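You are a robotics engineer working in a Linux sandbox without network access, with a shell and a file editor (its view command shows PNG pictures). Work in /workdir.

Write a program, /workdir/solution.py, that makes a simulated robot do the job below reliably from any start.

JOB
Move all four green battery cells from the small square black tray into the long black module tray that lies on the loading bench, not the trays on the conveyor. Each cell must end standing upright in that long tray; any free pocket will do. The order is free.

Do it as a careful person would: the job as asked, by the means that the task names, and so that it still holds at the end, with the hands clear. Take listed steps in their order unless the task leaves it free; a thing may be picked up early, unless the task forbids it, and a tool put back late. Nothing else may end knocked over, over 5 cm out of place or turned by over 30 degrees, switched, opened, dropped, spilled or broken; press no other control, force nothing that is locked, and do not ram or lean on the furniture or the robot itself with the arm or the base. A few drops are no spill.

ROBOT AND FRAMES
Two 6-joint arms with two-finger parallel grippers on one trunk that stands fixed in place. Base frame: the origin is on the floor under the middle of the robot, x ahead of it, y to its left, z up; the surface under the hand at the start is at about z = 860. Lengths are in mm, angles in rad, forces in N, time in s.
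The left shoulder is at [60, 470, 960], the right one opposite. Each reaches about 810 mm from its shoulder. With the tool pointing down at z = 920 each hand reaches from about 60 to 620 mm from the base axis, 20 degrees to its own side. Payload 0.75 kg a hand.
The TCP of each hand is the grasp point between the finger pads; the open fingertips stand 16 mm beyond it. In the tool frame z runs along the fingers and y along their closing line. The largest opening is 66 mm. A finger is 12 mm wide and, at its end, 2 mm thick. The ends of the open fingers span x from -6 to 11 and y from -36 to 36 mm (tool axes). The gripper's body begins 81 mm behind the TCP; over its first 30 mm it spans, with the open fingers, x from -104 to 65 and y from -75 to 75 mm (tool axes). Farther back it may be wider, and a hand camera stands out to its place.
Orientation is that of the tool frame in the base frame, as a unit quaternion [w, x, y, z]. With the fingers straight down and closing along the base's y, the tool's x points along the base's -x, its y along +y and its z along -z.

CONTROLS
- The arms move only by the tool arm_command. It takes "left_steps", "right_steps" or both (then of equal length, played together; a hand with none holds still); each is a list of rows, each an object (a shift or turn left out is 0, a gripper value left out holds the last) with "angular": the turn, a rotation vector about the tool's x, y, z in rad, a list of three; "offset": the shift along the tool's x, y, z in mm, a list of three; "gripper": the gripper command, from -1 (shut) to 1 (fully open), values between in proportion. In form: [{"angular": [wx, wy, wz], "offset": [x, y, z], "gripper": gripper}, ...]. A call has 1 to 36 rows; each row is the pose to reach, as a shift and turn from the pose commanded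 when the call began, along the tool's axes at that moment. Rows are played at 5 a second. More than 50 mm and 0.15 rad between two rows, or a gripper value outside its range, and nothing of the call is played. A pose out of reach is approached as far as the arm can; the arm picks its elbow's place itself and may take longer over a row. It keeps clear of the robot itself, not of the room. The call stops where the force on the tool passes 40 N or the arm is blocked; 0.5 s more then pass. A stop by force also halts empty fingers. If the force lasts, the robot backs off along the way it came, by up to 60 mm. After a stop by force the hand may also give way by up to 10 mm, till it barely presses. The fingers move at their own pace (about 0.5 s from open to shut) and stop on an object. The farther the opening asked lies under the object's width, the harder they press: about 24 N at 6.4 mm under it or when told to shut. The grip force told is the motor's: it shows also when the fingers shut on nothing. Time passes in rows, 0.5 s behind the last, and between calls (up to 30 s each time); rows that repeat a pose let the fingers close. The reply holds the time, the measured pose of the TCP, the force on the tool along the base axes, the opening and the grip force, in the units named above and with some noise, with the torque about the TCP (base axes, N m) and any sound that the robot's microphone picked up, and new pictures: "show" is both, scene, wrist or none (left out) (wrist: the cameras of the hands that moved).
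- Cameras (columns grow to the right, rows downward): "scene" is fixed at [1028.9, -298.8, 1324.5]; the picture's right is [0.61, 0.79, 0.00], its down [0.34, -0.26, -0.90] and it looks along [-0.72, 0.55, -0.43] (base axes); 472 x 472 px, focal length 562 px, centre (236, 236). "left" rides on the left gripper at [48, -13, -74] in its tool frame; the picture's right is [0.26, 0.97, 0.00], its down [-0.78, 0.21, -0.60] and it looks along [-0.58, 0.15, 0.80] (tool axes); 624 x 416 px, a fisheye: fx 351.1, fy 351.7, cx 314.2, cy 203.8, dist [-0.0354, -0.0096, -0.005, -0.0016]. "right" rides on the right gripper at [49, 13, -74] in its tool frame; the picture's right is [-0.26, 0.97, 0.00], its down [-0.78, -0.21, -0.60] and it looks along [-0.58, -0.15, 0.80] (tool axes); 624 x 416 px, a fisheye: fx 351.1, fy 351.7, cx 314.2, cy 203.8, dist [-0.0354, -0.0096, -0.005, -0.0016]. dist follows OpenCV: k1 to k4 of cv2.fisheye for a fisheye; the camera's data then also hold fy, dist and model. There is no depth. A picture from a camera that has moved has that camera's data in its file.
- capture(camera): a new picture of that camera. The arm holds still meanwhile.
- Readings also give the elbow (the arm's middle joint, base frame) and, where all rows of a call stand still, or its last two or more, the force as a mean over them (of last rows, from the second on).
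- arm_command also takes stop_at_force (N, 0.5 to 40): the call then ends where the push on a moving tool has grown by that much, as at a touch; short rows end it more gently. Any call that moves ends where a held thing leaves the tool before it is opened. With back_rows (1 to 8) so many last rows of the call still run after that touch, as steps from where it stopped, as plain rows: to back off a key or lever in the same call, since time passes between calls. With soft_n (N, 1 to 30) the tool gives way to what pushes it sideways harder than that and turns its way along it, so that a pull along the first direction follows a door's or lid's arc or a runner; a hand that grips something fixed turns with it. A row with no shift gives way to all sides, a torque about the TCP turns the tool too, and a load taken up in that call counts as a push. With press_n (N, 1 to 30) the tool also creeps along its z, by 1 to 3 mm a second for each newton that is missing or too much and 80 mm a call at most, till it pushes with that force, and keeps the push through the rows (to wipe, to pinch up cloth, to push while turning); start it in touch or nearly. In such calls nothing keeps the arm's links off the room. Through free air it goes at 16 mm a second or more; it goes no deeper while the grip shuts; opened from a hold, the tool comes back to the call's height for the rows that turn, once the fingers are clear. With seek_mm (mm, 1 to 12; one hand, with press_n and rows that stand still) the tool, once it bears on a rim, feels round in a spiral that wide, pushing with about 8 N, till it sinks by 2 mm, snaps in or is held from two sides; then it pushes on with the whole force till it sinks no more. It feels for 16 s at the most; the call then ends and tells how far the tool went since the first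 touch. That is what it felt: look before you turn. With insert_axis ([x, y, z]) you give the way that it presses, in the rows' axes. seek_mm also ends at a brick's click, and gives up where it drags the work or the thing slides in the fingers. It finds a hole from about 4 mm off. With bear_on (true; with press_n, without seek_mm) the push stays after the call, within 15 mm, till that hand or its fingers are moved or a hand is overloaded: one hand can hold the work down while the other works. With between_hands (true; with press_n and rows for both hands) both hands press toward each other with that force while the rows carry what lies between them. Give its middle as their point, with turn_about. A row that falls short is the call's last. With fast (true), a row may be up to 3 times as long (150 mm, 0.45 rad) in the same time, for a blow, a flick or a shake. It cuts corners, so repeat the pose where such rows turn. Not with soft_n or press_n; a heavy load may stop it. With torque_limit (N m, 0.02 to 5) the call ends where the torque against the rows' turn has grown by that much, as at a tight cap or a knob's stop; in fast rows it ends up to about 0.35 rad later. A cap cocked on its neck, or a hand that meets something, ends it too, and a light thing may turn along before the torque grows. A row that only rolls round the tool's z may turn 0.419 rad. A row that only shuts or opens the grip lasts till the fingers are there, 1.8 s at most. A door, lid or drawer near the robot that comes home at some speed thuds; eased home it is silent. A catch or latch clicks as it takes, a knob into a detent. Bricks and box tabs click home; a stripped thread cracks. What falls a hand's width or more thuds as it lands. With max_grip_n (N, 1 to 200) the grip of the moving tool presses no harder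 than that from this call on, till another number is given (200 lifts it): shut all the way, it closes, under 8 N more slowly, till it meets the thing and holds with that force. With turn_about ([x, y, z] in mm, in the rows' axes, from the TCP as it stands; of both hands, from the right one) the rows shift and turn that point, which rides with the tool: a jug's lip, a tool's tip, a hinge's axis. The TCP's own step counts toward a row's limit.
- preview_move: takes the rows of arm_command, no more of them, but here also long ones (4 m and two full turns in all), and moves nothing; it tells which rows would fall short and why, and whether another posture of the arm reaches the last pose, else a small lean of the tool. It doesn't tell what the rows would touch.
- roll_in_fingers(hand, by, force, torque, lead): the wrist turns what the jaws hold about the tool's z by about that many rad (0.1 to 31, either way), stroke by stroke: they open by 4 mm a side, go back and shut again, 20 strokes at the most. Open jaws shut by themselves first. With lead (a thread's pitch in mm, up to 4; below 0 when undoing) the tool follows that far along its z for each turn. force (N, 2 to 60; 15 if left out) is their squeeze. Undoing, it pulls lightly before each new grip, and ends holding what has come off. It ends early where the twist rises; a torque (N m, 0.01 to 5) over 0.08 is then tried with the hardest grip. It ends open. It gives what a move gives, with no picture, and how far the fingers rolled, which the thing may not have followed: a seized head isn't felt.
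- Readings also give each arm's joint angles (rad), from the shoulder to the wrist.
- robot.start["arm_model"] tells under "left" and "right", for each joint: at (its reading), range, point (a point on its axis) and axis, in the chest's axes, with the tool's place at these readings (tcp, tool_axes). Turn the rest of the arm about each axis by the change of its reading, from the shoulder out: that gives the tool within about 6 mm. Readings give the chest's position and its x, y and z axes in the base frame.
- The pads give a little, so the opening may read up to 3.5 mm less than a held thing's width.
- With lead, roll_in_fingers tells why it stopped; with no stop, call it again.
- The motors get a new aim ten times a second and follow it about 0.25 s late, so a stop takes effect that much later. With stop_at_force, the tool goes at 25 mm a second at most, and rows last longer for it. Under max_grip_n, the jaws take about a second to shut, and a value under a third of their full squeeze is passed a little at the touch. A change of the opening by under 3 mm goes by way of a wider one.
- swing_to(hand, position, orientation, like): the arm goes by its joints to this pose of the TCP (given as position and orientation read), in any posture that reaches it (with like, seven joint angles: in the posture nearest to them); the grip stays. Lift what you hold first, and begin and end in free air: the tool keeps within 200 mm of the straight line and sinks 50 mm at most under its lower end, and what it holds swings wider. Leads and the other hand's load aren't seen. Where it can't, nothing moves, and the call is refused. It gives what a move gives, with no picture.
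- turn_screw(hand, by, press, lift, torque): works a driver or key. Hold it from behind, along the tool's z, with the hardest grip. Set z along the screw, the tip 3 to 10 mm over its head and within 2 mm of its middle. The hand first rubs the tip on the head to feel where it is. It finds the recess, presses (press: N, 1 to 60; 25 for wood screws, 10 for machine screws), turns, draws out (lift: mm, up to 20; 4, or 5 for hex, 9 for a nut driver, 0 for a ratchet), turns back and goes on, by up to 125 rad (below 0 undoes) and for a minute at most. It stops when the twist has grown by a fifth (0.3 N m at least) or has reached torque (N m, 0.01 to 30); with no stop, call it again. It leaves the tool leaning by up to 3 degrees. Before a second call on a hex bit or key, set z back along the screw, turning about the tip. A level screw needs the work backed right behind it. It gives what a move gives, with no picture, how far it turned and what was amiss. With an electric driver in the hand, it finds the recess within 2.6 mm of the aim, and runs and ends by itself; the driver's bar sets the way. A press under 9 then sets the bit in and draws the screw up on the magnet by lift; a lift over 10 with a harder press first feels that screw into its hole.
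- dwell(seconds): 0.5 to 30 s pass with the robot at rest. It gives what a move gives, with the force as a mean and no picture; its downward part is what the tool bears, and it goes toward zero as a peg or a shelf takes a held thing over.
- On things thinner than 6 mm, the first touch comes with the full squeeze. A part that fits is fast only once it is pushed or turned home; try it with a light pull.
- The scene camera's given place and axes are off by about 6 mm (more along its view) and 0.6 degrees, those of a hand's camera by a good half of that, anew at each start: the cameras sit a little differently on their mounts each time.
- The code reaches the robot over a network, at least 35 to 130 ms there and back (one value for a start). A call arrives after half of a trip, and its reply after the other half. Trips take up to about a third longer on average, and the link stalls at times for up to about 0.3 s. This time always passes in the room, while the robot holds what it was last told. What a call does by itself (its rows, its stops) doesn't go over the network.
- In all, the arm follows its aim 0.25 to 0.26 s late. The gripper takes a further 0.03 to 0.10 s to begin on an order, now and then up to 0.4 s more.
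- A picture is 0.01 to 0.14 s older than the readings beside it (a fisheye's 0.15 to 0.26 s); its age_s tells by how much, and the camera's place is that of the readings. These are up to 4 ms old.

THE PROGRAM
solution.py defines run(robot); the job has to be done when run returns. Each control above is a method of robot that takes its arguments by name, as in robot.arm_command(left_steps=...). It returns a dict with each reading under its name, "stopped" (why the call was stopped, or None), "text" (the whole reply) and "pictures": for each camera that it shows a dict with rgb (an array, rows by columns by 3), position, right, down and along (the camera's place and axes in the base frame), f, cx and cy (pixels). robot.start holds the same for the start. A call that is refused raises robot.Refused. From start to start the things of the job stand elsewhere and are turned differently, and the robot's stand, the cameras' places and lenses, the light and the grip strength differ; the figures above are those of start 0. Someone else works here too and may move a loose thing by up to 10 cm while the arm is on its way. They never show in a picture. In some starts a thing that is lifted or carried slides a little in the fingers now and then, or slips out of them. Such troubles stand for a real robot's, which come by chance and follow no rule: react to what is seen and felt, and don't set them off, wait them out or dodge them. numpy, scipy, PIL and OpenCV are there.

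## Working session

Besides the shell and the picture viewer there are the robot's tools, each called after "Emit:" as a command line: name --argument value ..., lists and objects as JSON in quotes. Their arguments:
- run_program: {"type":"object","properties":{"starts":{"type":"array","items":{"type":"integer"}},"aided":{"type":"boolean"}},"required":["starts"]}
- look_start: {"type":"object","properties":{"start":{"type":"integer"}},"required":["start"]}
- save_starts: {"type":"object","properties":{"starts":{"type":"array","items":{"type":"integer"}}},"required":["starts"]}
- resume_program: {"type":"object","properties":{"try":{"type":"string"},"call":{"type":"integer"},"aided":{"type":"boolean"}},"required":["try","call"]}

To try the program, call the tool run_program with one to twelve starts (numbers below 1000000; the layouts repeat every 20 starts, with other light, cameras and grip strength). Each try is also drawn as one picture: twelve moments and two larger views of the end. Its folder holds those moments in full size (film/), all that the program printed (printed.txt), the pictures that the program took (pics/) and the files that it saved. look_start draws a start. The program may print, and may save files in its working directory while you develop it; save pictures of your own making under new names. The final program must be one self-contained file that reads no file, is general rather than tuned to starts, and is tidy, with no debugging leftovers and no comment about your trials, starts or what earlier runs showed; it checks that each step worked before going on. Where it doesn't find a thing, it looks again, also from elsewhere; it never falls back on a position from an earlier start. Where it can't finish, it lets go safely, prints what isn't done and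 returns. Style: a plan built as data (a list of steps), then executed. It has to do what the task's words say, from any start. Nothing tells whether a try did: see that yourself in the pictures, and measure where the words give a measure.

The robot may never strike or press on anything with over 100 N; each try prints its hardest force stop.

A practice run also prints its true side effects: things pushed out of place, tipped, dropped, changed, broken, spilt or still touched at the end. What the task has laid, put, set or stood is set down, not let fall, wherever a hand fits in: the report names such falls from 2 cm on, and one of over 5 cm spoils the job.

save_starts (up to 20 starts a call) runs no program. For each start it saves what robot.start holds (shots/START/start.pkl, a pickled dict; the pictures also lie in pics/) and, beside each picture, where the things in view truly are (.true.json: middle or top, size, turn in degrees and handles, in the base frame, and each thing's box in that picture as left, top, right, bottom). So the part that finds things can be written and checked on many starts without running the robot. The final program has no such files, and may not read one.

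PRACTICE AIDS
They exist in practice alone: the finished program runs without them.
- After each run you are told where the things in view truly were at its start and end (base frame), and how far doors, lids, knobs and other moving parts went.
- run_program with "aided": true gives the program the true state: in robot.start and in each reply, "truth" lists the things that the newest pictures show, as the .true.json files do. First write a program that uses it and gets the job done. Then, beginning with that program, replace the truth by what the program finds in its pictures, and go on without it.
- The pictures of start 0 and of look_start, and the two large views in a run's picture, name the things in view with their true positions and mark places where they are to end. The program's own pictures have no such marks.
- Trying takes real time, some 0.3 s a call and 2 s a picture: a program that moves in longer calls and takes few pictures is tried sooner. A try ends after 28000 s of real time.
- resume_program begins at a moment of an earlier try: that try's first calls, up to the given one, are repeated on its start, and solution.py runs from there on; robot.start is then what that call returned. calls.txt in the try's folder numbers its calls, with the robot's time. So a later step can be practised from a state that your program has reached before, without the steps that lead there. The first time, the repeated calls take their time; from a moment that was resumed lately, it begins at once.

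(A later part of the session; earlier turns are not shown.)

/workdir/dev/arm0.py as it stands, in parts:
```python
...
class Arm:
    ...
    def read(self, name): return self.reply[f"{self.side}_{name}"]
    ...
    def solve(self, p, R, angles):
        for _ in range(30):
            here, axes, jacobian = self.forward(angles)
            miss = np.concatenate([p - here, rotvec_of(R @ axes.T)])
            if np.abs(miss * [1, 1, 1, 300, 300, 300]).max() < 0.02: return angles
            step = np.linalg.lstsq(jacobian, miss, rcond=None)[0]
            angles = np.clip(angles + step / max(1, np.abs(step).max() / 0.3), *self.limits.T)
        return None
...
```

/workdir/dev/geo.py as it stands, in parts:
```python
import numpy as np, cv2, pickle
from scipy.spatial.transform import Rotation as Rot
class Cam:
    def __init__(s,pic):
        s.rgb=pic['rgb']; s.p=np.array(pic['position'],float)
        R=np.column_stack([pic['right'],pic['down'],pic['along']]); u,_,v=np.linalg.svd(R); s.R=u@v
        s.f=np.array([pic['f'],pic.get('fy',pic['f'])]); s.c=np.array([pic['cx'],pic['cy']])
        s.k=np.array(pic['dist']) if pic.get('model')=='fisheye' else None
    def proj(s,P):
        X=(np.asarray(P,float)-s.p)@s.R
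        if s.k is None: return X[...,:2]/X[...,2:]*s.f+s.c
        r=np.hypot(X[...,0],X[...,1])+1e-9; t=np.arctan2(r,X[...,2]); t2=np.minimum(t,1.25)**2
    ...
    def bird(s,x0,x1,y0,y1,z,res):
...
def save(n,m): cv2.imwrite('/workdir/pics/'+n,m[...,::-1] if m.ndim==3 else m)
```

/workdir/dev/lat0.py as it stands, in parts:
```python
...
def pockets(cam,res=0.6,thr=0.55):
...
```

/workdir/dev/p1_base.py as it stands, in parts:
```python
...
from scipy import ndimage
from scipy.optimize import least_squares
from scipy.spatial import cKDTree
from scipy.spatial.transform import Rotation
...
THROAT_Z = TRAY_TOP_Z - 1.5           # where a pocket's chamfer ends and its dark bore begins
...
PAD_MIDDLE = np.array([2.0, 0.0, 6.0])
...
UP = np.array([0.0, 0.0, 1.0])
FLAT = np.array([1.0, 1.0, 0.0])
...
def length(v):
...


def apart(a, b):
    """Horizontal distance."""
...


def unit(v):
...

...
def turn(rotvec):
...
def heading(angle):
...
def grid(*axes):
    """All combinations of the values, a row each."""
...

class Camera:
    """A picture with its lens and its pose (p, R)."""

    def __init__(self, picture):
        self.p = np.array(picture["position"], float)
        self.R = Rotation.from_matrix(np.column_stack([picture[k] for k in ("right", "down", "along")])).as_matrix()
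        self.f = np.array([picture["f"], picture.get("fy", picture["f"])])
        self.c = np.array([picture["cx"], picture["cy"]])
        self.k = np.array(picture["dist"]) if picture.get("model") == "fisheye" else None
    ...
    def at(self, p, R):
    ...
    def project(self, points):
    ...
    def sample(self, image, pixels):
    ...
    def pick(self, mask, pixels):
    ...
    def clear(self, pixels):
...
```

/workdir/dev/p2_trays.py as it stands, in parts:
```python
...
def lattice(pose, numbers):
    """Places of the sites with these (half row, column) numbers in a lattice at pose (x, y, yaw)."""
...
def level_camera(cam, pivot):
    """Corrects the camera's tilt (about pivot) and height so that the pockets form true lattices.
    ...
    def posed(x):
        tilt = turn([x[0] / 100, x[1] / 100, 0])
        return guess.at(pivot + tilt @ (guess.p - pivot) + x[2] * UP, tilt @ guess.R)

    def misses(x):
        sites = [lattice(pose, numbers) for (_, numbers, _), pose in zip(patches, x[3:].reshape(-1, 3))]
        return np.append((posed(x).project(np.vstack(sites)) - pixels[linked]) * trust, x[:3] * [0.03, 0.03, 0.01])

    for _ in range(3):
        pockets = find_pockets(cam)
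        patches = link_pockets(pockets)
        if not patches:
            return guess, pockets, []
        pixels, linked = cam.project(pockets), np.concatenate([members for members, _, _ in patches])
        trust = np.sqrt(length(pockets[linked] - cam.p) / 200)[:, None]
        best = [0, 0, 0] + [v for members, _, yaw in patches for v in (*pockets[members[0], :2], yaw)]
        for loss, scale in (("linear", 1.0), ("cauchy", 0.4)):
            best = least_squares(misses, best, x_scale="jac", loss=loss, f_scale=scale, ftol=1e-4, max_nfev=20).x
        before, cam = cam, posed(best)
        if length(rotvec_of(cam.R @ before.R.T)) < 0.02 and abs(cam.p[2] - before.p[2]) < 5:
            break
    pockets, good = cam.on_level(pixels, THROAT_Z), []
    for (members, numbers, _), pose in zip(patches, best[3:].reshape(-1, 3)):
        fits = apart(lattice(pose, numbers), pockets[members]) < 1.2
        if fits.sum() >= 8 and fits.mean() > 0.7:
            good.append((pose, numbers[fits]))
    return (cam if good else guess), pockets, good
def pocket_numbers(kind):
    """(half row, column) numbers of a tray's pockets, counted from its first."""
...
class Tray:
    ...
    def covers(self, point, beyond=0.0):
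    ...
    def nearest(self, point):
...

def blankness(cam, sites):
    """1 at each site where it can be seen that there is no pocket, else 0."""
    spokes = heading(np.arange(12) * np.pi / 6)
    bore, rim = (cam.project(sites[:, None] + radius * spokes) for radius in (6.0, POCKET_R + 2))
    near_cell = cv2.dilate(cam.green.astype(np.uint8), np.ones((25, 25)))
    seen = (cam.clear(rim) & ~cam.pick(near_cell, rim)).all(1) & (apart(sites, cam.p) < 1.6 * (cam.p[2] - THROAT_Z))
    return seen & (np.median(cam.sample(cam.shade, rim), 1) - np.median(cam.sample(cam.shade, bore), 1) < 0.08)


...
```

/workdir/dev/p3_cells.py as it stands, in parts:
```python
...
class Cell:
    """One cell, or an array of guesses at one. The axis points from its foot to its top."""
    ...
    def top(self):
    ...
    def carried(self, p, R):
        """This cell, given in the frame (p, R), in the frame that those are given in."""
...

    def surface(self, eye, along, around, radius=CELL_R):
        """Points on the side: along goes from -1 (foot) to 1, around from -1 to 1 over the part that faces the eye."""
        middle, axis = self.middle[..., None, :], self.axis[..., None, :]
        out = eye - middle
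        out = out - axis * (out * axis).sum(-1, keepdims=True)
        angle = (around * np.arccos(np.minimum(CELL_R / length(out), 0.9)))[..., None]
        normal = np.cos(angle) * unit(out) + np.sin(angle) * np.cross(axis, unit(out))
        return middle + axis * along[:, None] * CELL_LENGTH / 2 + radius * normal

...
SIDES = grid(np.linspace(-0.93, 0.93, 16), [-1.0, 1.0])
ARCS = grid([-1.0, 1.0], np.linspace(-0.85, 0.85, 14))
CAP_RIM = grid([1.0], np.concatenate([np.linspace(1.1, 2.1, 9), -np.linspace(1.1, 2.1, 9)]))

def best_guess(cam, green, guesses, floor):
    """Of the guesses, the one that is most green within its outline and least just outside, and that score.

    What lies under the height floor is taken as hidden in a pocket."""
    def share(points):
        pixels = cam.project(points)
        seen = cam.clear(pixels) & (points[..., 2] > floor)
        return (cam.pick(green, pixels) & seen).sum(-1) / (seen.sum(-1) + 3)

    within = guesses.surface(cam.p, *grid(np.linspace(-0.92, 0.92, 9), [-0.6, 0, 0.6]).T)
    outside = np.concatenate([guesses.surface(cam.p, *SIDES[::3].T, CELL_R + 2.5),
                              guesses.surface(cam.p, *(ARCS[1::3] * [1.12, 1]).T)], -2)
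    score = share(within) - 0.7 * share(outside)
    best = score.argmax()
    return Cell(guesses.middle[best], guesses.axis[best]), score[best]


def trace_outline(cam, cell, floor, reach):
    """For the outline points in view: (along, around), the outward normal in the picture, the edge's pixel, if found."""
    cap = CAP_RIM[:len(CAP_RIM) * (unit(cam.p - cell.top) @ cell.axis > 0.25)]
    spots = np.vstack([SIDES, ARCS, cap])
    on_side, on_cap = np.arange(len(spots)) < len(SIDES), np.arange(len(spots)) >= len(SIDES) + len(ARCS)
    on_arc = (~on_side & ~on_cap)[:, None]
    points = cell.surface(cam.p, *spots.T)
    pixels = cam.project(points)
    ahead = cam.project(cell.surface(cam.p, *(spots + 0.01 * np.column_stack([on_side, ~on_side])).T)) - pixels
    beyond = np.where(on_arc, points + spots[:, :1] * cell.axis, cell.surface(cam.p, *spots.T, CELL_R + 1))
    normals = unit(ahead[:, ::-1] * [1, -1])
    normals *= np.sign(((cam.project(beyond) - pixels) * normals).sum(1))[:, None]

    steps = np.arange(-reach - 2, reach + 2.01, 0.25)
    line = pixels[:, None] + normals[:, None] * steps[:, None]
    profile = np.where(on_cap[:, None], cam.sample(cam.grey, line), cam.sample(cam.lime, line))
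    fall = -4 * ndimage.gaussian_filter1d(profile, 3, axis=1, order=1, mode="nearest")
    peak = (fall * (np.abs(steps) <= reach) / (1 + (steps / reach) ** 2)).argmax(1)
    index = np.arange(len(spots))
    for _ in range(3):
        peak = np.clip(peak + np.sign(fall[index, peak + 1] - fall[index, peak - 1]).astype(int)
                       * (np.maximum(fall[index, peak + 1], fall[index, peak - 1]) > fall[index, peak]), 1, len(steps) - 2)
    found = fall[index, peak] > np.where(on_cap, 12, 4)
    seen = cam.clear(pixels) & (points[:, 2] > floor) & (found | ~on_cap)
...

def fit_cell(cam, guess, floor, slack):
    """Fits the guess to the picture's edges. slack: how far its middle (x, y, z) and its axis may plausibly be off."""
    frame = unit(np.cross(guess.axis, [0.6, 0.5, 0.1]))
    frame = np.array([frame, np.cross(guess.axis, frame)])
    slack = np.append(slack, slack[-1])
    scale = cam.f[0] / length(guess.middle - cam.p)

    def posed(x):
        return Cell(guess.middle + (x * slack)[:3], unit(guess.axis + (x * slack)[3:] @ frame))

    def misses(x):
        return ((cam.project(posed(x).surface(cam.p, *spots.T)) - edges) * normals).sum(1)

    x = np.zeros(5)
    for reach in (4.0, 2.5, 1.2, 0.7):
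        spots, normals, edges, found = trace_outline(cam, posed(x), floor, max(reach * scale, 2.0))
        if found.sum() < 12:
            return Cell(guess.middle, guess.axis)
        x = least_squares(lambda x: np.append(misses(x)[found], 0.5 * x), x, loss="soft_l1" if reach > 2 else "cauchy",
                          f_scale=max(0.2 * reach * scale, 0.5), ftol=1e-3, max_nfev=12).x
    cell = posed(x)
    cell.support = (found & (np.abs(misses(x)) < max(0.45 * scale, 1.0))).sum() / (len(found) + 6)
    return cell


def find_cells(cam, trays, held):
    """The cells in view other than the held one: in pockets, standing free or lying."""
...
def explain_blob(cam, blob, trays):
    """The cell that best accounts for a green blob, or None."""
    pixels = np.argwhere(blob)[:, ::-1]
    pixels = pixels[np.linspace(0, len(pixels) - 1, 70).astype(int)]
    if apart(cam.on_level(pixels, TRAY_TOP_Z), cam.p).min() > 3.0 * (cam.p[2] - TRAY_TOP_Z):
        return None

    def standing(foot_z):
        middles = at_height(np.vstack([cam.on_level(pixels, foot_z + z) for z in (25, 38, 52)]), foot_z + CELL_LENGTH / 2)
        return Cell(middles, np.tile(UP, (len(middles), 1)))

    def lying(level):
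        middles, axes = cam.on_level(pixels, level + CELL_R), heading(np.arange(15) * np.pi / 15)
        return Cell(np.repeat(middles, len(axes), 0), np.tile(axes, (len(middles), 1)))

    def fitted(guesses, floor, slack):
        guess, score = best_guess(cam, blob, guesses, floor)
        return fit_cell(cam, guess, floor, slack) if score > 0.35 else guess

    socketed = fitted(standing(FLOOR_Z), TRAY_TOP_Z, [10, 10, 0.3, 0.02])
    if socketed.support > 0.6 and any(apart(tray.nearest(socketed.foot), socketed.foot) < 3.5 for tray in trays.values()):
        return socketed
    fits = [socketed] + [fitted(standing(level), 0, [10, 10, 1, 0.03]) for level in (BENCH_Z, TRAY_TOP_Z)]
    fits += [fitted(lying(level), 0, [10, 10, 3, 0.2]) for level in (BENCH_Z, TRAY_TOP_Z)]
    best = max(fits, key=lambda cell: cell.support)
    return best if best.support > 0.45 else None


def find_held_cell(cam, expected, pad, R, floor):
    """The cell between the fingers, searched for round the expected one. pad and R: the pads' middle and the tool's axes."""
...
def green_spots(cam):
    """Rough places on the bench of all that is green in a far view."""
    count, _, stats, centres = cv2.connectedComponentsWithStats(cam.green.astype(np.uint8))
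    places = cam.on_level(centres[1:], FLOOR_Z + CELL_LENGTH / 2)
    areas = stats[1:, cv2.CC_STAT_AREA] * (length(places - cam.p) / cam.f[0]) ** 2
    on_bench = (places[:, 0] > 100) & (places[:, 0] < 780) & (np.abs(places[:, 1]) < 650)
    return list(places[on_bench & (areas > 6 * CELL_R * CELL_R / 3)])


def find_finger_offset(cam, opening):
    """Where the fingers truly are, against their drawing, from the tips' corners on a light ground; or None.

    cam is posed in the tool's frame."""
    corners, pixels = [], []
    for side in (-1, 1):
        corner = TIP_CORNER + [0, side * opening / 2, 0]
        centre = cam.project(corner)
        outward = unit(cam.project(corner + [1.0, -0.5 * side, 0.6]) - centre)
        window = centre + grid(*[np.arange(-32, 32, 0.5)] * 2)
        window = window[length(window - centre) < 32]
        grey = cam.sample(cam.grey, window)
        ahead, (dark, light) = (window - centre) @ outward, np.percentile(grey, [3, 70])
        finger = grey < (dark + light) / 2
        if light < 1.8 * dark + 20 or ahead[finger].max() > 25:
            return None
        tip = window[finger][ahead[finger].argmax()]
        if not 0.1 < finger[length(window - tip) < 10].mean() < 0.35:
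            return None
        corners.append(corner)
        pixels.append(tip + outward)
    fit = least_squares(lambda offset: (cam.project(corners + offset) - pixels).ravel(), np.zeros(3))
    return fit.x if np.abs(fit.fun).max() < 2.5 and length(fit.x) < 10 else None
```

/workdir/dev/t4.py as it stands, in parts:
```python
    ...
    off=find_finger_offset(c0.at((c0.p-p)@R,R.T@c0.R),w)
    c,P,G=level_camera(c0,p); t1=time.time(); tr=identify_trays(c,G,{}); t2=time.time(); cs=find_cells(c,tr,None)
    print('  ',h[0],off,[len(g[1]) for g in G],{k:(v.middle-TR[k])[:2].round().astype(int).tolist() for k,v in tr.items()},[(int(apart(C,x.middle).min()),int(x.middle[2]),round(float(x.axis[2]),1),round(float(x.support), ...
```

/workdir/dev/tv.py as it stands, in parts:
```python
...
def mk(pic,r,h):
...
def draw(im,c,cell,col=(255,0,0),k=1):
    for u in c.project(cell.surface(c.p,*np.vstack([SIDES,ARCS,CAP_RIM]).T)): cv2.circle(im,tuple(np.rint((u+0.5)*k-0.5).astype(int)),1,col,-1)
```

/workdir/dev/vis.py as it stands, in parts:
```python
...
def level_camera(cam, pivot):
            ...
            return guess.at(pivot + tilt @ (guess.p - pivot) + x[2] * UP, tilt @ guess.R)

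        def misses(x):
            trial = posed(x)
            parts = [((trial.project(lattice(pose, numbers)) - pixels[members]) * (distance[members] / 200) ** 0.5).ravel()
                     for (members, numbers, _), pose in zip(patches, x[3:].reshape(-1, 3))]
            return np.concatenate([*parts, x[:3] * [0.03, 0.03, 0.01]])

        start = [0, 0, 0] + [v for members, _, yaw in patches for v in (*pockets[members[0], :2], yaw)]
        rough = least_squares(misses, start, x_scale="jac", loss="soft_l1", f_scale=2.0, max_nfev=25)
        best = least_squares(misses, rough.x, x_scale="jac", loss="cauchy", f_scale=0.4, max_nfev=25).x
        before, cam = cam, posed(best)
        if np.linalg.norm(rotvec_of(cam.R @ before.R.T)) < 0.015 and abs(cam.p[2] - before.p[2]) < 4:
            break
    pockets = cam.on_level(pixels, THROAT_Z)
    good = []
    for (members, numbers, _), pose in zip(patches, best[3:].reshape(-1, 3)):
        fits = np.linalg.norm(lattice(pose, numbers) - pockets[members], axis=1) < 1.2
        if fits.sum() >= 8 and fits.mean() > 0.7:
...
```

```bash
cd /workdir/dev; python3 - <<'EOF'
import re
s=open('p2_trays.py').read()
i=s.index('def blankness')
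s=s[:i]+'''def pocket_evidence(cam, pockets, sites):
    """For each site: 1 where a pocket is seen, -1 where there is plainly none, less where the picture hardly tells."""
    spokes = heading(np.arange(12) * np.pi / 6)
    bore, rim = (cam.project(sites[:, None] + radius * spokes) for radius in (6.0, POCKET_R + 2))
    near_cell = cv2.dilate(cam.green.astype(np.uint8), np.ones((15, 15)))
    in_view = (cam.clear(rim) & ~cam.pick(near_cell, rim)).all(1) & (apart(sites, cam.p) < 2 * (cam.p[2] - THROAT_Z))
    flat = np.median(cam.sample(cam.shade, rim), 1) - np.median(cam.sample(cam.shade, bore), 1) < 0.1
    miss = cKDTree(pockets).query(sites)[0]
    return np.select([miss < 2, (4 < miss) & (miss < 13), in_view & flat], [1.0, -1.0, -1.0], 0.0)


def identify_trays(cam, pockets, patches, known):
    """Tells which tray each patch belongs to and where that tray ends. Where the picture leaves it open, known decides."""
    trays = {}
    for pose, numbers in sorted(patches, key=lambda patch: (np.ptp(patch[1][:, 1]) < COLUMNS["square"], -len(patch[1]))):
        if any(tray.covers(lattice(pose, numbers)).mean() > 0.5 for tray in trays.values()):
            continue
        low, high = numbers.min(0) - [18, 22], numbers.max(0) + [19, 23]
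        sites = lattice(pose, grid(range(low[0], high[0]), range(low[1], high[1])))
        evidence = pocket_evidence(cam, pockets, sites)
        for other in trays.values():
            evidence[other.covers(sites, POCKET_R)] = -1
        penalty = np.where(evidence > 0, -0.15, -evidence).reshape(high - low)
        penalty[tuple((numbers - low).T)] = -2
        choices = []
        for kind in sorted(set(COLUMNS) - set(trays)):
            window = pocket_numbers(kind)
            firsts = grid(*(range(a - 2, b + 3) for a, b in zip(numbers.max(0) - window.max(0), numbers.min(0))))
            windows = firsts[firsts.sum(1) % 2 == 0][:, None] + window
            if len(windows):
                drift = apart(lattice(pose, windows.mean(1)), known[kind].middle) if kind in known else 60.0
                cost = 2 * len(numbers) + penalty[tuple(np.moveaxis(windows - low, 2, 0))].sum(1) + np.minimum(drift, 150) / 30
                choices.append((cost.min(), Tray(kind, pose[2], lattice(pose, windows[cost.argmin()]))))
        choices.sort(key=lambda choice: choice[0])
        if choices and choices[0][0] < 8 + len(numbers) / 4 and (len(choices) == 1 or choices[1][0] > choices[0][0] + 1.5):
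            trays[choices[0][1].kind] = choices[0][1]
    return trays


'''
open('p2_trays.py','w').write(s)
s=open('p3_cells.py').read()
s=s.replace('''    def surface(self, eye, along, around, radius=CELL_R):
        """Points on the side: along goes from -1 (foot) to 1, around from -1 to 1 over the part that faces the eye."""
        middle, axis = self.middle[..., None, :], self.axis[..., None, :]
''','''    def surface(self, eye, spots, floor, radius=CELL_R):
        """Points on the side, none of them under the height floor. spots holds (along, around):
        along goes from -1 (foot) to 1, around from -1 to 1 over the part that faces the eye."""
        middle, axis = self.middle[..., None, :], self.axis[..., None, :]
        along = np.maximum(spots[:, 0] * CELL_LENGTH / 2, (floor - middle[..., 2]) / np.maximum(axis[..., 2], 0.01))
''').replace("(around * np.arccos","(spots[:, 1] * np.arccos").replace("axis * along[:, None] * CELL_LENGTH / 2 + radius","axis * along[..., None] + radius")
i=s.index('def best_guess'); j=s.index('def fit_cell')
s=s[:i]+'''def best_guess(cam, green, guesses, floor):
    """Of the guesses, the one that is most green within its outline and least just outside, and that score.

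    What lies under the height floor is taken as hidden in a pocket."""
    def share(points):
        pixels = cam.project(points)
        seen = cam.clear(pixels)
        return (cam.pick(green, pixels) & seen).sum(-1) / (seen.sum(-1) + 3)

    within = guesses.surface(cam.p, grid(np.linspace(-0.92, 0.92, 9), [-0.6, 0, 0.6]), floor + 3)
    outside = np.concatenate([guesses.surface(cam.p, SIDES[::3], floor, CELL_R + 2.5),
                              guesses.surface(cam.p, ARCS[1::3] * [1.12, 1], floor - 4)], -2)
    score = share(within) - 0.7 * share(outside)
    best = score.argmax()
    return Cell(guesses.middle[best], guesses.axis[best]), score[best]


def trace_outline(cam, cell, floor, reach):
    """For the outline's spots in view: the spot, its outward normal in the picture, the nearest edge, whether there is one."""
    sides = SIDES[cell.middle[2] + SIDES[:, 0] * cell.axis[2] * CELL_LENGTH / 2 > floor + 3]
    cap = CAP_RIM if unit(cam.p - cell.top) @ cell.axis > 0.25 else CAP_RIM[:0]
    spots = np.vstack([sides, ARCS, cap])
    on_side, on_arc, on_cap = np.repeat(np.eye(3, dtype=bool), [len(sides), len(ARCS), len(cap)], 1)
    points = cell.surface(cam.p, spots, floor)
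    pixels = cam.project(points)
    ahead = cam.project(cell.surface(cam.p, spots + 0.01 * np.column_stack([on_side, ~on_side]), floor)) - pixels
    beyond = np.where(on_arc[:, None], points + spots[:, :1] * cell.axis, cell.surface(cam.p, spots, floor, CELL_R + 1))
    normals = unit(ahead[:, ::-1] * [1, -1])
    normals *= np.sign(((cam.project(beyond) - pixels) * normals).sum(1))[:, None]

    steps = np.arange(-reach - 2, reach + 2, 0.25)
    lines = pixels[:, None] + normals[:, None] * steps[:, None]
    profile = np.where(on_cap[:, None], cam.sample(cam.grey, lines) / 3, cam.sample(cam.lime, lines))
    fall = -4 * ndimage.gaussian_filter1d(profile, 3, axis=1, order=1, mode="nearest")
    crests = fall * (fall == ndimage.maximum_filter1d(fall, 5, axis=1)) * (np.abs(steps) <= reach)
    edge = np.arange(len(spots)), (crests / (1 + (steps / reach) ** 2)).argmax(1)
    found = crests[edge] > 4
    seen = cam.clear(pixels) & (found | ~on_cap)
    return spots[seen], normals[seen], lines[edge][seen], found[seen]


'''+s[j:]
s=s.replace("surface(cam.p, *spots.T)) - edges","surface(cam.p, spots, floor)) - edges").replace("standing(FLOOR_Z), TRAY_TOP_Z","standing(FLOOR_Z), THROAT_Z").replace("FLOOR_Z + CELL_LENGTH / 2)\n    areas","TRAY_TOP_Z + 25)\n    areas")
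open('p3_cells.py','w').write(s)
EOF
sed -i 's/surface(c.p,\*np.vstack(\[SIDES,ARCS,CAP_RIM\]).T)/surface(c.p,np.vstack([SIDES,ARCS,CAP_RIM]),0)/' tv.py
sed -i 's/identify_trays(c,G/identify_trays(c,P,G/; s/; print(i,.scene.*$//; s/print(.  .,h\[0\],off,/print(i,h[0],/' t4.py; python3 t4.py
```

```text
0 l [19, 49] {'long': [-7, -8], 'square': [-7, -6]} [(9, 898, 1.0, 0.84), (9, 900, 1.0, 0.86)] 1.7 0.0 0.1
0 r [26, 66] {'long': [1, -8], 'square': [2, 0]} [(4, 898, 1.0, 0.83), (2, 898, 1.0, 0.76)] 1.1 0.0 0.1
1 l [74, 16] {'long': [-1, -5], 'square': [-1, -2]} [(1, 901, 1.0, 0.89), (2, 898, 1.0, 0.84)] 0.9 0.1 0.2
1 r [62, 19] {'long': [-6, 7], 'square': [-25, 3]} [(7, 901, 1.0, 0.85), (6, 904, 1.0, 0.76)] 1.4 0.0 0.1
2 l [30, 24] {'long': [6, 7], 'square': [6, 4]} [(8, 900, 1.0, 0.83)] 1.1 0.0 0.1
2 r [29, 41] {'long': [2, -6], 'square': [3, -6]} [(5, 898, 1.0, 0.76)] 1.0 0.0 0.1
3 l [60, 11] {'long': [-4, -3], 'square': [-4, 5]} [(4, 903, 1.0, 0.79), (6, 899, 1.0, 0.87)] 1.0 0.0 0.2
3 r [26, 68] {'long': [-3, 1], 'square': [18, -2]} [(4, 901, 1.0, 0.87), (3, 898, 1.0, 0.75)] 1.2 0.0 0.1
4 l [65, 25] {'long': [0, -2], 'square': [21, -2]} [(2, 898, 1.0, 0.78)] 1.0 0.1 0.1
4 r [40, 12] {'long': [4, -5]} [(3, 901, 1.0, 0.85), (6, 898, 1.0, 0.87)] 1.0 0.0 0.8
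5 l [20, 9, 10] {'long': [-5, 3], 'square': [-6, 1]} [(8, 905, 1.0, 0.85), (5, 898, 1.0, 0.86)] 1.0 0.1 0.1
5 r [69, 23] {'long': [4, -7], 'square': [25, 1]} [] 1.2 0.1 0.1
6 l [19, 40] {'long': [-5, 3], 'square': [-5, 3]} [(5, 898, 1.0, 0.84), (7, 904, 1.0, 0.84)] 0.6 0.1 0.2
6 r [79, 22, 8] {'long': [-2, 2], 'square': [-43, 4]} [(4, 903, 1.0, 0.81)] 1.0 0.1 0.5
7 l [21, 63] {'long': [2, 6], 'square': [1, 5]} [(5, 900, 1.0, 0.88), (5, 905, 1.0, 0.81), (6, 902, 1.0, 0.81)] 1.0 0.1 0.2
7 r [71, 15] {'long': [-8, -1], 'square': [-8, 2]} [(9, 902, 1.0, 0.8), (8, 898, 1.0, 0.77)] 1.0 0.1 0.1
8 l [31, 55] {'long': [15, 21], 'square': [16, 5]} [(22, 898, 1.0, 0.86)] 0.5 0.1 0.1
8 r [24, 60] {'long': [-19, 33], 'square': [3, 11]} [(23, 898, 1.0, 0.85), (10, 904, 1.0, 0.78), (18, 898, 1.0, 0.73)] 1.0 0.1 0.7
9 l [22, 79] {'long': [2, 14], 'square': [-57, 5]} [(6, 905, 1.0, 0.86), (8, 898, 1.0, 0.87)] 0.6 0.0 0.1
9 r [23, 44] {'long': [-1, -5], 'square': [-3, 2]} [(1, 901, 1.0, 0.87), (4, 898, 1.0, 0.77)] 0.9 0.0 0.1
10 l [51, 13, 14] {'long': [-2, 3]} [(10, 904, 1.0, 0.8), (8, 898, 1.0, 0.82)] 0.9 0.0 0.7
10 r [] {} [] 0.4 0.0 0.0
11 l [20, 45] {'long': [0, -3], 'square': [1, -4]} [(3, 899, 1.0, 0.84), (3, 898, 1.0, 0.74)] 1.0 0.0 0.1
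11 r [53, 20] {'long': [-1, -2], 'square': [20, 0]} [(1, 898, 1.0, 0.75), (0, 898, 1.0, 0.73)] 0.9 0.0 0.1
12 l [25, 58] {'long': [8, 13], 'square': [8, 4]} [] 0.9 0.0 0.1
12 r [26, 56] {'long': [3, -9], 'square': [-18, -2]} [] 1.1 0.0 0.1
13 l [29, 12] {'long': [13, 4]} [(10, 903, 1.0, 0.86)] 1.0 0.0 0.5
13 r [41, 14] {'long': [-4, 10], 'square': [-4, 8]} [(7, 902, 1.0, 0.85), (10, 898, 1.0, 0.74)] 1.0 0.1 0.2
14 l [64, 17] {'long': [-5, 0], 'square': [-5, 0]} [(5, 898, 1.0, 0.88), (4, 899, 1.0, 0.88)] 1.1 0.1 0.1
14 r [68, 14] {'long': [-6, 4], 'square': [-5, -2]} [(4, 902, 1.0, 0.8), (7, 900, 1.0, 0.88)] 1.1 0.0 0.2
15 l [19, 12, 15] {'long': [-14, -7], 'square': [-14, 3]} [(12, 906, 1.0, 0.84), (17, 898, 1.0, 0.88)] 1.2 0.0 0.2
15 r [53, 18] {'long': [1, -2], 'square': [-40, 4]} [(4, 902, 1.0, 0.86)] 0.9 0.0 0.1
16 l [53, 25] {'long': [-1, -5], 'square': [-1, 1]} [(2, 898, 1.0, 0.85)] 0.7 0.0 0.1
16 r [72, 19] {'long': [1, -11], 'square': [-81, 4]} [(4, 901, 1.0, 0.86), (6, 898, 1.0, 0.8)] 0.8 0.1 0.1
17 l [68] {'long': [6, 2]} [] 0.9 0.0 0.0
17 r [74, 21] {'long': [-5, 14], 'square': [-4, 5]} [(9, 900, 1.0, 0.86), (7, 903, 1.0, 0.83)] 1.0 0.0 0.1
18 l [76, 25] {'long': [-8, -9], 'square': [-49, -2]} [(8, 904, 1.0, 0.85), (7, 907, 1.0, 0.66), (9, 898, 1.0, 0.76)] 1.1 0.1 0.6
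18 r [31, 69] {'long': [-4, 9], 'square': [-4, 1]} [(7, 898, 1.0, 0.83)] 0.6 0.1 0.1
19 l [67] {'long': [-3, 7]} [(10, 905, 1.0, 0.75), (7, 903, 1.0, 0.83)] 1.1 0.0 1.0
19 r [62, 10] {'long': [-9, 5], 'square': [-8, -4]} [(10, 900, 1.0, 0.89), (7, 903, 1.0, 0.74)] 1.1 0.1 0.2
```

```bash
cd /workdir/dev; python3 - <<'EOF'
s=open('p1_base.py').read()
s=s.replace("from scipy.optimize import least_squares\n","")
s=s.replace('''class Camera:''','''def robust_fit(misses, x, slack, tolerances):
    """Least squares over misses(x) that slights those beyond each tolerance in turn. slack: how far x may plausibly be from 0."""
    x, firmness = np.array(x, float), np.diag(0.5 / np.asarray(slack, float)) ** 2
    for tolerance in tolerances:
        now = misses(x)
        slopes = np.array([misses(x + nudge) - now for nudge in 1e-4 * np.eye(len(x))]) / 1e-4
        step = np.zeros_like(x)
        for _ in range(5):
            weighted = slopes / (1 + ((now + step @ slopes) / tolerance) ** 2)
            step = -np.linalg.solve(weighted @ slopes.T + firmness, weighted @ now + firmness @ x)
        x += step
    return x


class Camera:''')
open('p1_base.py','w').write(s)
s=open('p2_trays.py').read()
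s=s.replace("tilt = turn([x[0] / 100, x[1] / 100, 0])","tilt = turn(x[:3] * FLAT)")
s=s.replace("return np.append((posed(x).project(np.vstack(sites)) - pixels[linked]) * trust, x[:3] * [0.03, 0.03, 0.01])","return ((posed(x).project(np.vstack(sites)) - pixels[linked]) * trust).ravel()")
s=s.replace('''        best = [0, 0, 0] + [v for members, _, yaw in patches for v in (*pockets[members[0], :2], yaw)]
        for loss, scale in (("linear", 1.0), ("cauchy", 0.4)):
            best = least_squares(misses, best, x_scale="jac", loss=loss, f_scale=scale, ftol=1e-4, max_nfev=20).x
''','''        start = [0, 0, 0] + [v for members, _, yaw in patches for v in (*pockets[members[0], :2], yaw)]
        best = robust_fit(misses, start, [0.1, 0.1, 30] + [1e5] * 3 * len(patches), (50, 10, 2, 0.8, 0.4))
''')
s=s.replace('''                drift = apart(lattice(pose, windows.mean(1)), known[kind].middle) if kind in known else 60.0
''','''                middles = lattice(pose, windows.mean(1))
                drift = (apart(middles, known[kind].middle) if kind in known
                         else 60 + 0.03 * apart(middles, lattice(pose, numbers.mean(0))))
''')
open('p2_trays.py','w').write(s)
s=open('p3_cells.py').read()
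s=s.replace('''    slack = np.append(slack, slack[-1])
''','').replace("(x * slack)[:3]","x[:3]").replace("(x * slack)[3:]","x[3:]")
s=s.replace('''        x = least_squares(lambda x: np.append(misses(x)[found], 0.5 * x), x, loss="soft_l1" if reach > 2 else "cauchy",
                          f_scale=max(0.2 * reach * scale, 0.5), ftol=1e-3, max_nfev=12).x
''','''        x = robust_fit(lambda x: misses(x)[found], x, [*slack, slack[-1]], [max(0.3 * reach * scale, 0.5)])
''').replace("[10, 10, 0.3, 0.02]","[10, 10, 0.05, 0.01]").replace("[10, 10, 1, 0.03]","[10, 10, 0.2, 0.01]").replace("[10, 10, 3, 0.2]","[10, 10, 1, 0.1]")
s=s.replace('''    fit = least_squares(lambda offset: (cam.project(corners + offset) - pixels).ravel(), np.zeros(3))
    return fit.x if np.abs(fit.fun).max() < 2.5 and length(fit.x) < 10 else None
''','''
    def misses(offset):
        return (cam.project(corners + offset) - pixels).ravel()

    offset = robust_fit(misses, np.zeros(3), [10] * 3, (50, 50))
    return offset if np.abs(misses(offset)).max() < 2.5 and length(offset) < 10 else None
''')
open('p3_cells.py','w').write(s)
EOF
cat > t5.py <<'EOF'
from tv import *
import tv
st,L=pickle.load(open('../runs/003_start0/log.pkl','rb'))
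k=-1; known={}; ims=[]
for n,kw,r in L:
    if n!='capture': last=r; continue
    k+=1
    c0,p,R,w=mk(r['pictures']['left'],last,'left')
    if k<2: print('off',find_finger_offset(c0.at((c0.p-p)@R,R.T@c0.R),w)); continue
    t=time.time(); c,P,G=level_camera(c0,p); t=time.time()-t; tr=identify_trays(c,P,G,known); known.update(tr)
    T=c.R@c0.R.T; p=c.p+T@(p-c0.p); R=T@R
    held=None
    if w<20:
        held=find_held_cell(c,Cell(np.array([0,0,19.]),-UP).carried(p,R),p+R@PAD_MIDDLE,R,THROAT_Z)
        x=held; print(k,'held',(x.middle-p)@R,np.degrees(x.axis@R)[:2],'top z %.1f'%x.top[2],'foot',x.foot-min((t_.nearest(x.foot) for t_ in tr.values()),key=lambda s:apart(s,x.foot)),round(x.support,2),'%.2fs'%t)
        cs=[x]
    else:
        cs=find_cells(c,tr,held); cs.sort(key=lambda x:apart(x.middle,p)); x=cs[0]
        print(k,'free',len(cs),np.degrees(x.axis)[:2],'top z %.1f'%x.top[2],'foot',x.foot-min((t_.nearest(x.foot) for t_ in tr.values()),key=lambda s:apart(s,x.foot)),round(x.support,2),{a:b.middle[:2].round() for a,b in tr.items()})
    cc=copy.copy(c); cc.hidden=cc.hidden*0
    sp,nr,ed,fo=trace_outline(cc,x,THROAT_Z,2.5); e=((ed-c.project(x.surface(c.p,sp,THROAT_Z)))*nr).sum(1)
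    print('      resid side %.2f foot %.2f toparc %.2f cap %.2f'%tuple(np.median(e[m&fo]) if (m&fo).any() else np.nan for m in (abs(sp[:,0])<1,sp[:,0]==-1,(sp[:,0]==1)&(abs(sp[:,1])<1),abs(sp[:,1])>1)))
    if k in (4,5,6,9,13,15):
        im=cv2.resize(r['pictures']['left']['rgb'],None,fx=3,fy=3,interpolation=cv2.INTER_CUBIC); draw(im,c,x,k=3); ims.append(im[150:850,770:1080])
save('a.png',np.hstack(ims))
EOF
python3 t5.py
```

```text
off [ 3.08 -1.92 -3.31]
off [ 3.01 -1.72 -3.38]
2 free 2 [ 1.36 -1.24] top z 931.0 foot [ -1.03   0.31 -12.46] 0.76 {'long': array([542., 106.]), 'square': array([337., 105.])}
      resid side 0.25 foot 0.25 toparc 0.00 cap 1.00
3 free 2 [ 1.51 -1.16] top z 931.0 foot [ -1.01   0.42 -12.46] 0.8 {'long': array([543., 107.]), 'square': array([338., 105.])}
      resid side 0.37 foot 0.37 toparc -0.25 cap 0.50
4 free 2 [ 1.36 -0.84] top z 931.0 foot [ -0.98   0.29 -12.46] 0.76 {'long': array([543., 108.]), 'square': array([338., 104.])}
      resid side 0.50 foot 0.50 toparc 0.00 cap 1.00
5 free 1 [ 1.31 -0.83] top z 931.0 foot [ -1.3    0.13 -12.45] 0.81 {'long': array([544., 109.]), 'square': array([340., 105.])}
      resid side 0.12 foot 0.12 toparc 0.00 cap 1.25
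6 held [ 0.14 -1.52 16.78] [-0.32 -0.98] top z 932.3 foot [ -1.04  -0.12 -11.13] 0.69 0.48s
      resid side -0.75 foot 0.37 toparc -0.25 cap 0.00
7 held [-0.27 -1.74 16.94] [ 0.39 -0.59] top z 960.8 foot [ 1.22 -2.05 17.31] 0.75 0.68s
      resid side -0.25 foot 0.12 toparc -0.25 cap 0.12
8 held [-0.43 -1.94 16.82] [ 0.49 -0.79] top z 982.1 foot [ 3.38 -2.12 38.65] 0.74 0.88s
      resid side 0.00 foot 0.00 toparc 0.00 cap 0.00
9 held [-0.36 -1.62 17.02] [ 0.42 -0.62] top z 996.6 foot [-6.95 -0.77 53.13] 0.77 0.75s
      resid side 0.00 foot 0.00 toparc 0.00 cap 0.00
10 held [-0.03 -1.66 16.71] [ 0.37 -0.58] top z 969.0 foot [ 2.43 -2.25 25.48] 0.76 0.62s
      resid side 0.00 foot 0.00 toparc 0.00 cap 0.00
11 held [-0.06 -1.71 16.92] [ 0.43 -0.55] top z 961.5 foot [ 1.03 -1.68 17.99] 0.76 0.55s
      resid side 0.00 foot 0.12 toparc 0.00 cap 0.00
12 held [ 0.05 -1.68 16.73] [ 0.45 -0.69] top z 953.8 foot [-0.28 -1.1  10.3 ] 0.76 0.38s
      resid side 0.00 foot 0.00 toparc 0.00 cap 0.00
13 held [-0.3  -1.52 17.51] [ 0.35 -0.53] top z 951.9 foot [ 1.26 -0.85  8.39] 0.77 0.33s
      resid side 0.00 foot 0.12 toparc 0.00 cap 0.00
14 held [ 0.59 -2.26 16.81] [-0.18 -0.39] top z 932.9 foot [ -0.84  -0.27 -10.57] 0.72 0.38s
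      resid side -0.37 foot 0.13 toparc -0.25 cap 0.00
15 held [ 1.02 -2.02 16.06] [-1.98 -0.16] top z 932.8 foot [ -1.07  -0.17 -10.71] 0.76 0.32s
      resid side -0.50 foot 0.25 toparc -0.25 cap 0.00
16 free 1 [ 1.36 -0.56] top z 931.0 foot [ -1.2   -0.11 -12.44] 0.85 {'long': array([548., 108.])}
      resid side 0.25 foot 0.37 toparc 0.00 cap 1.50
17 free 1 [ 1.62 -0.62] top z 931.0 foot [ -1.22  -0.12 -12.47] 0.71 {'long': array([546., 107.])}
      resid side 0.50 foot 0.25 toparc -0.12 cap 1.00
```

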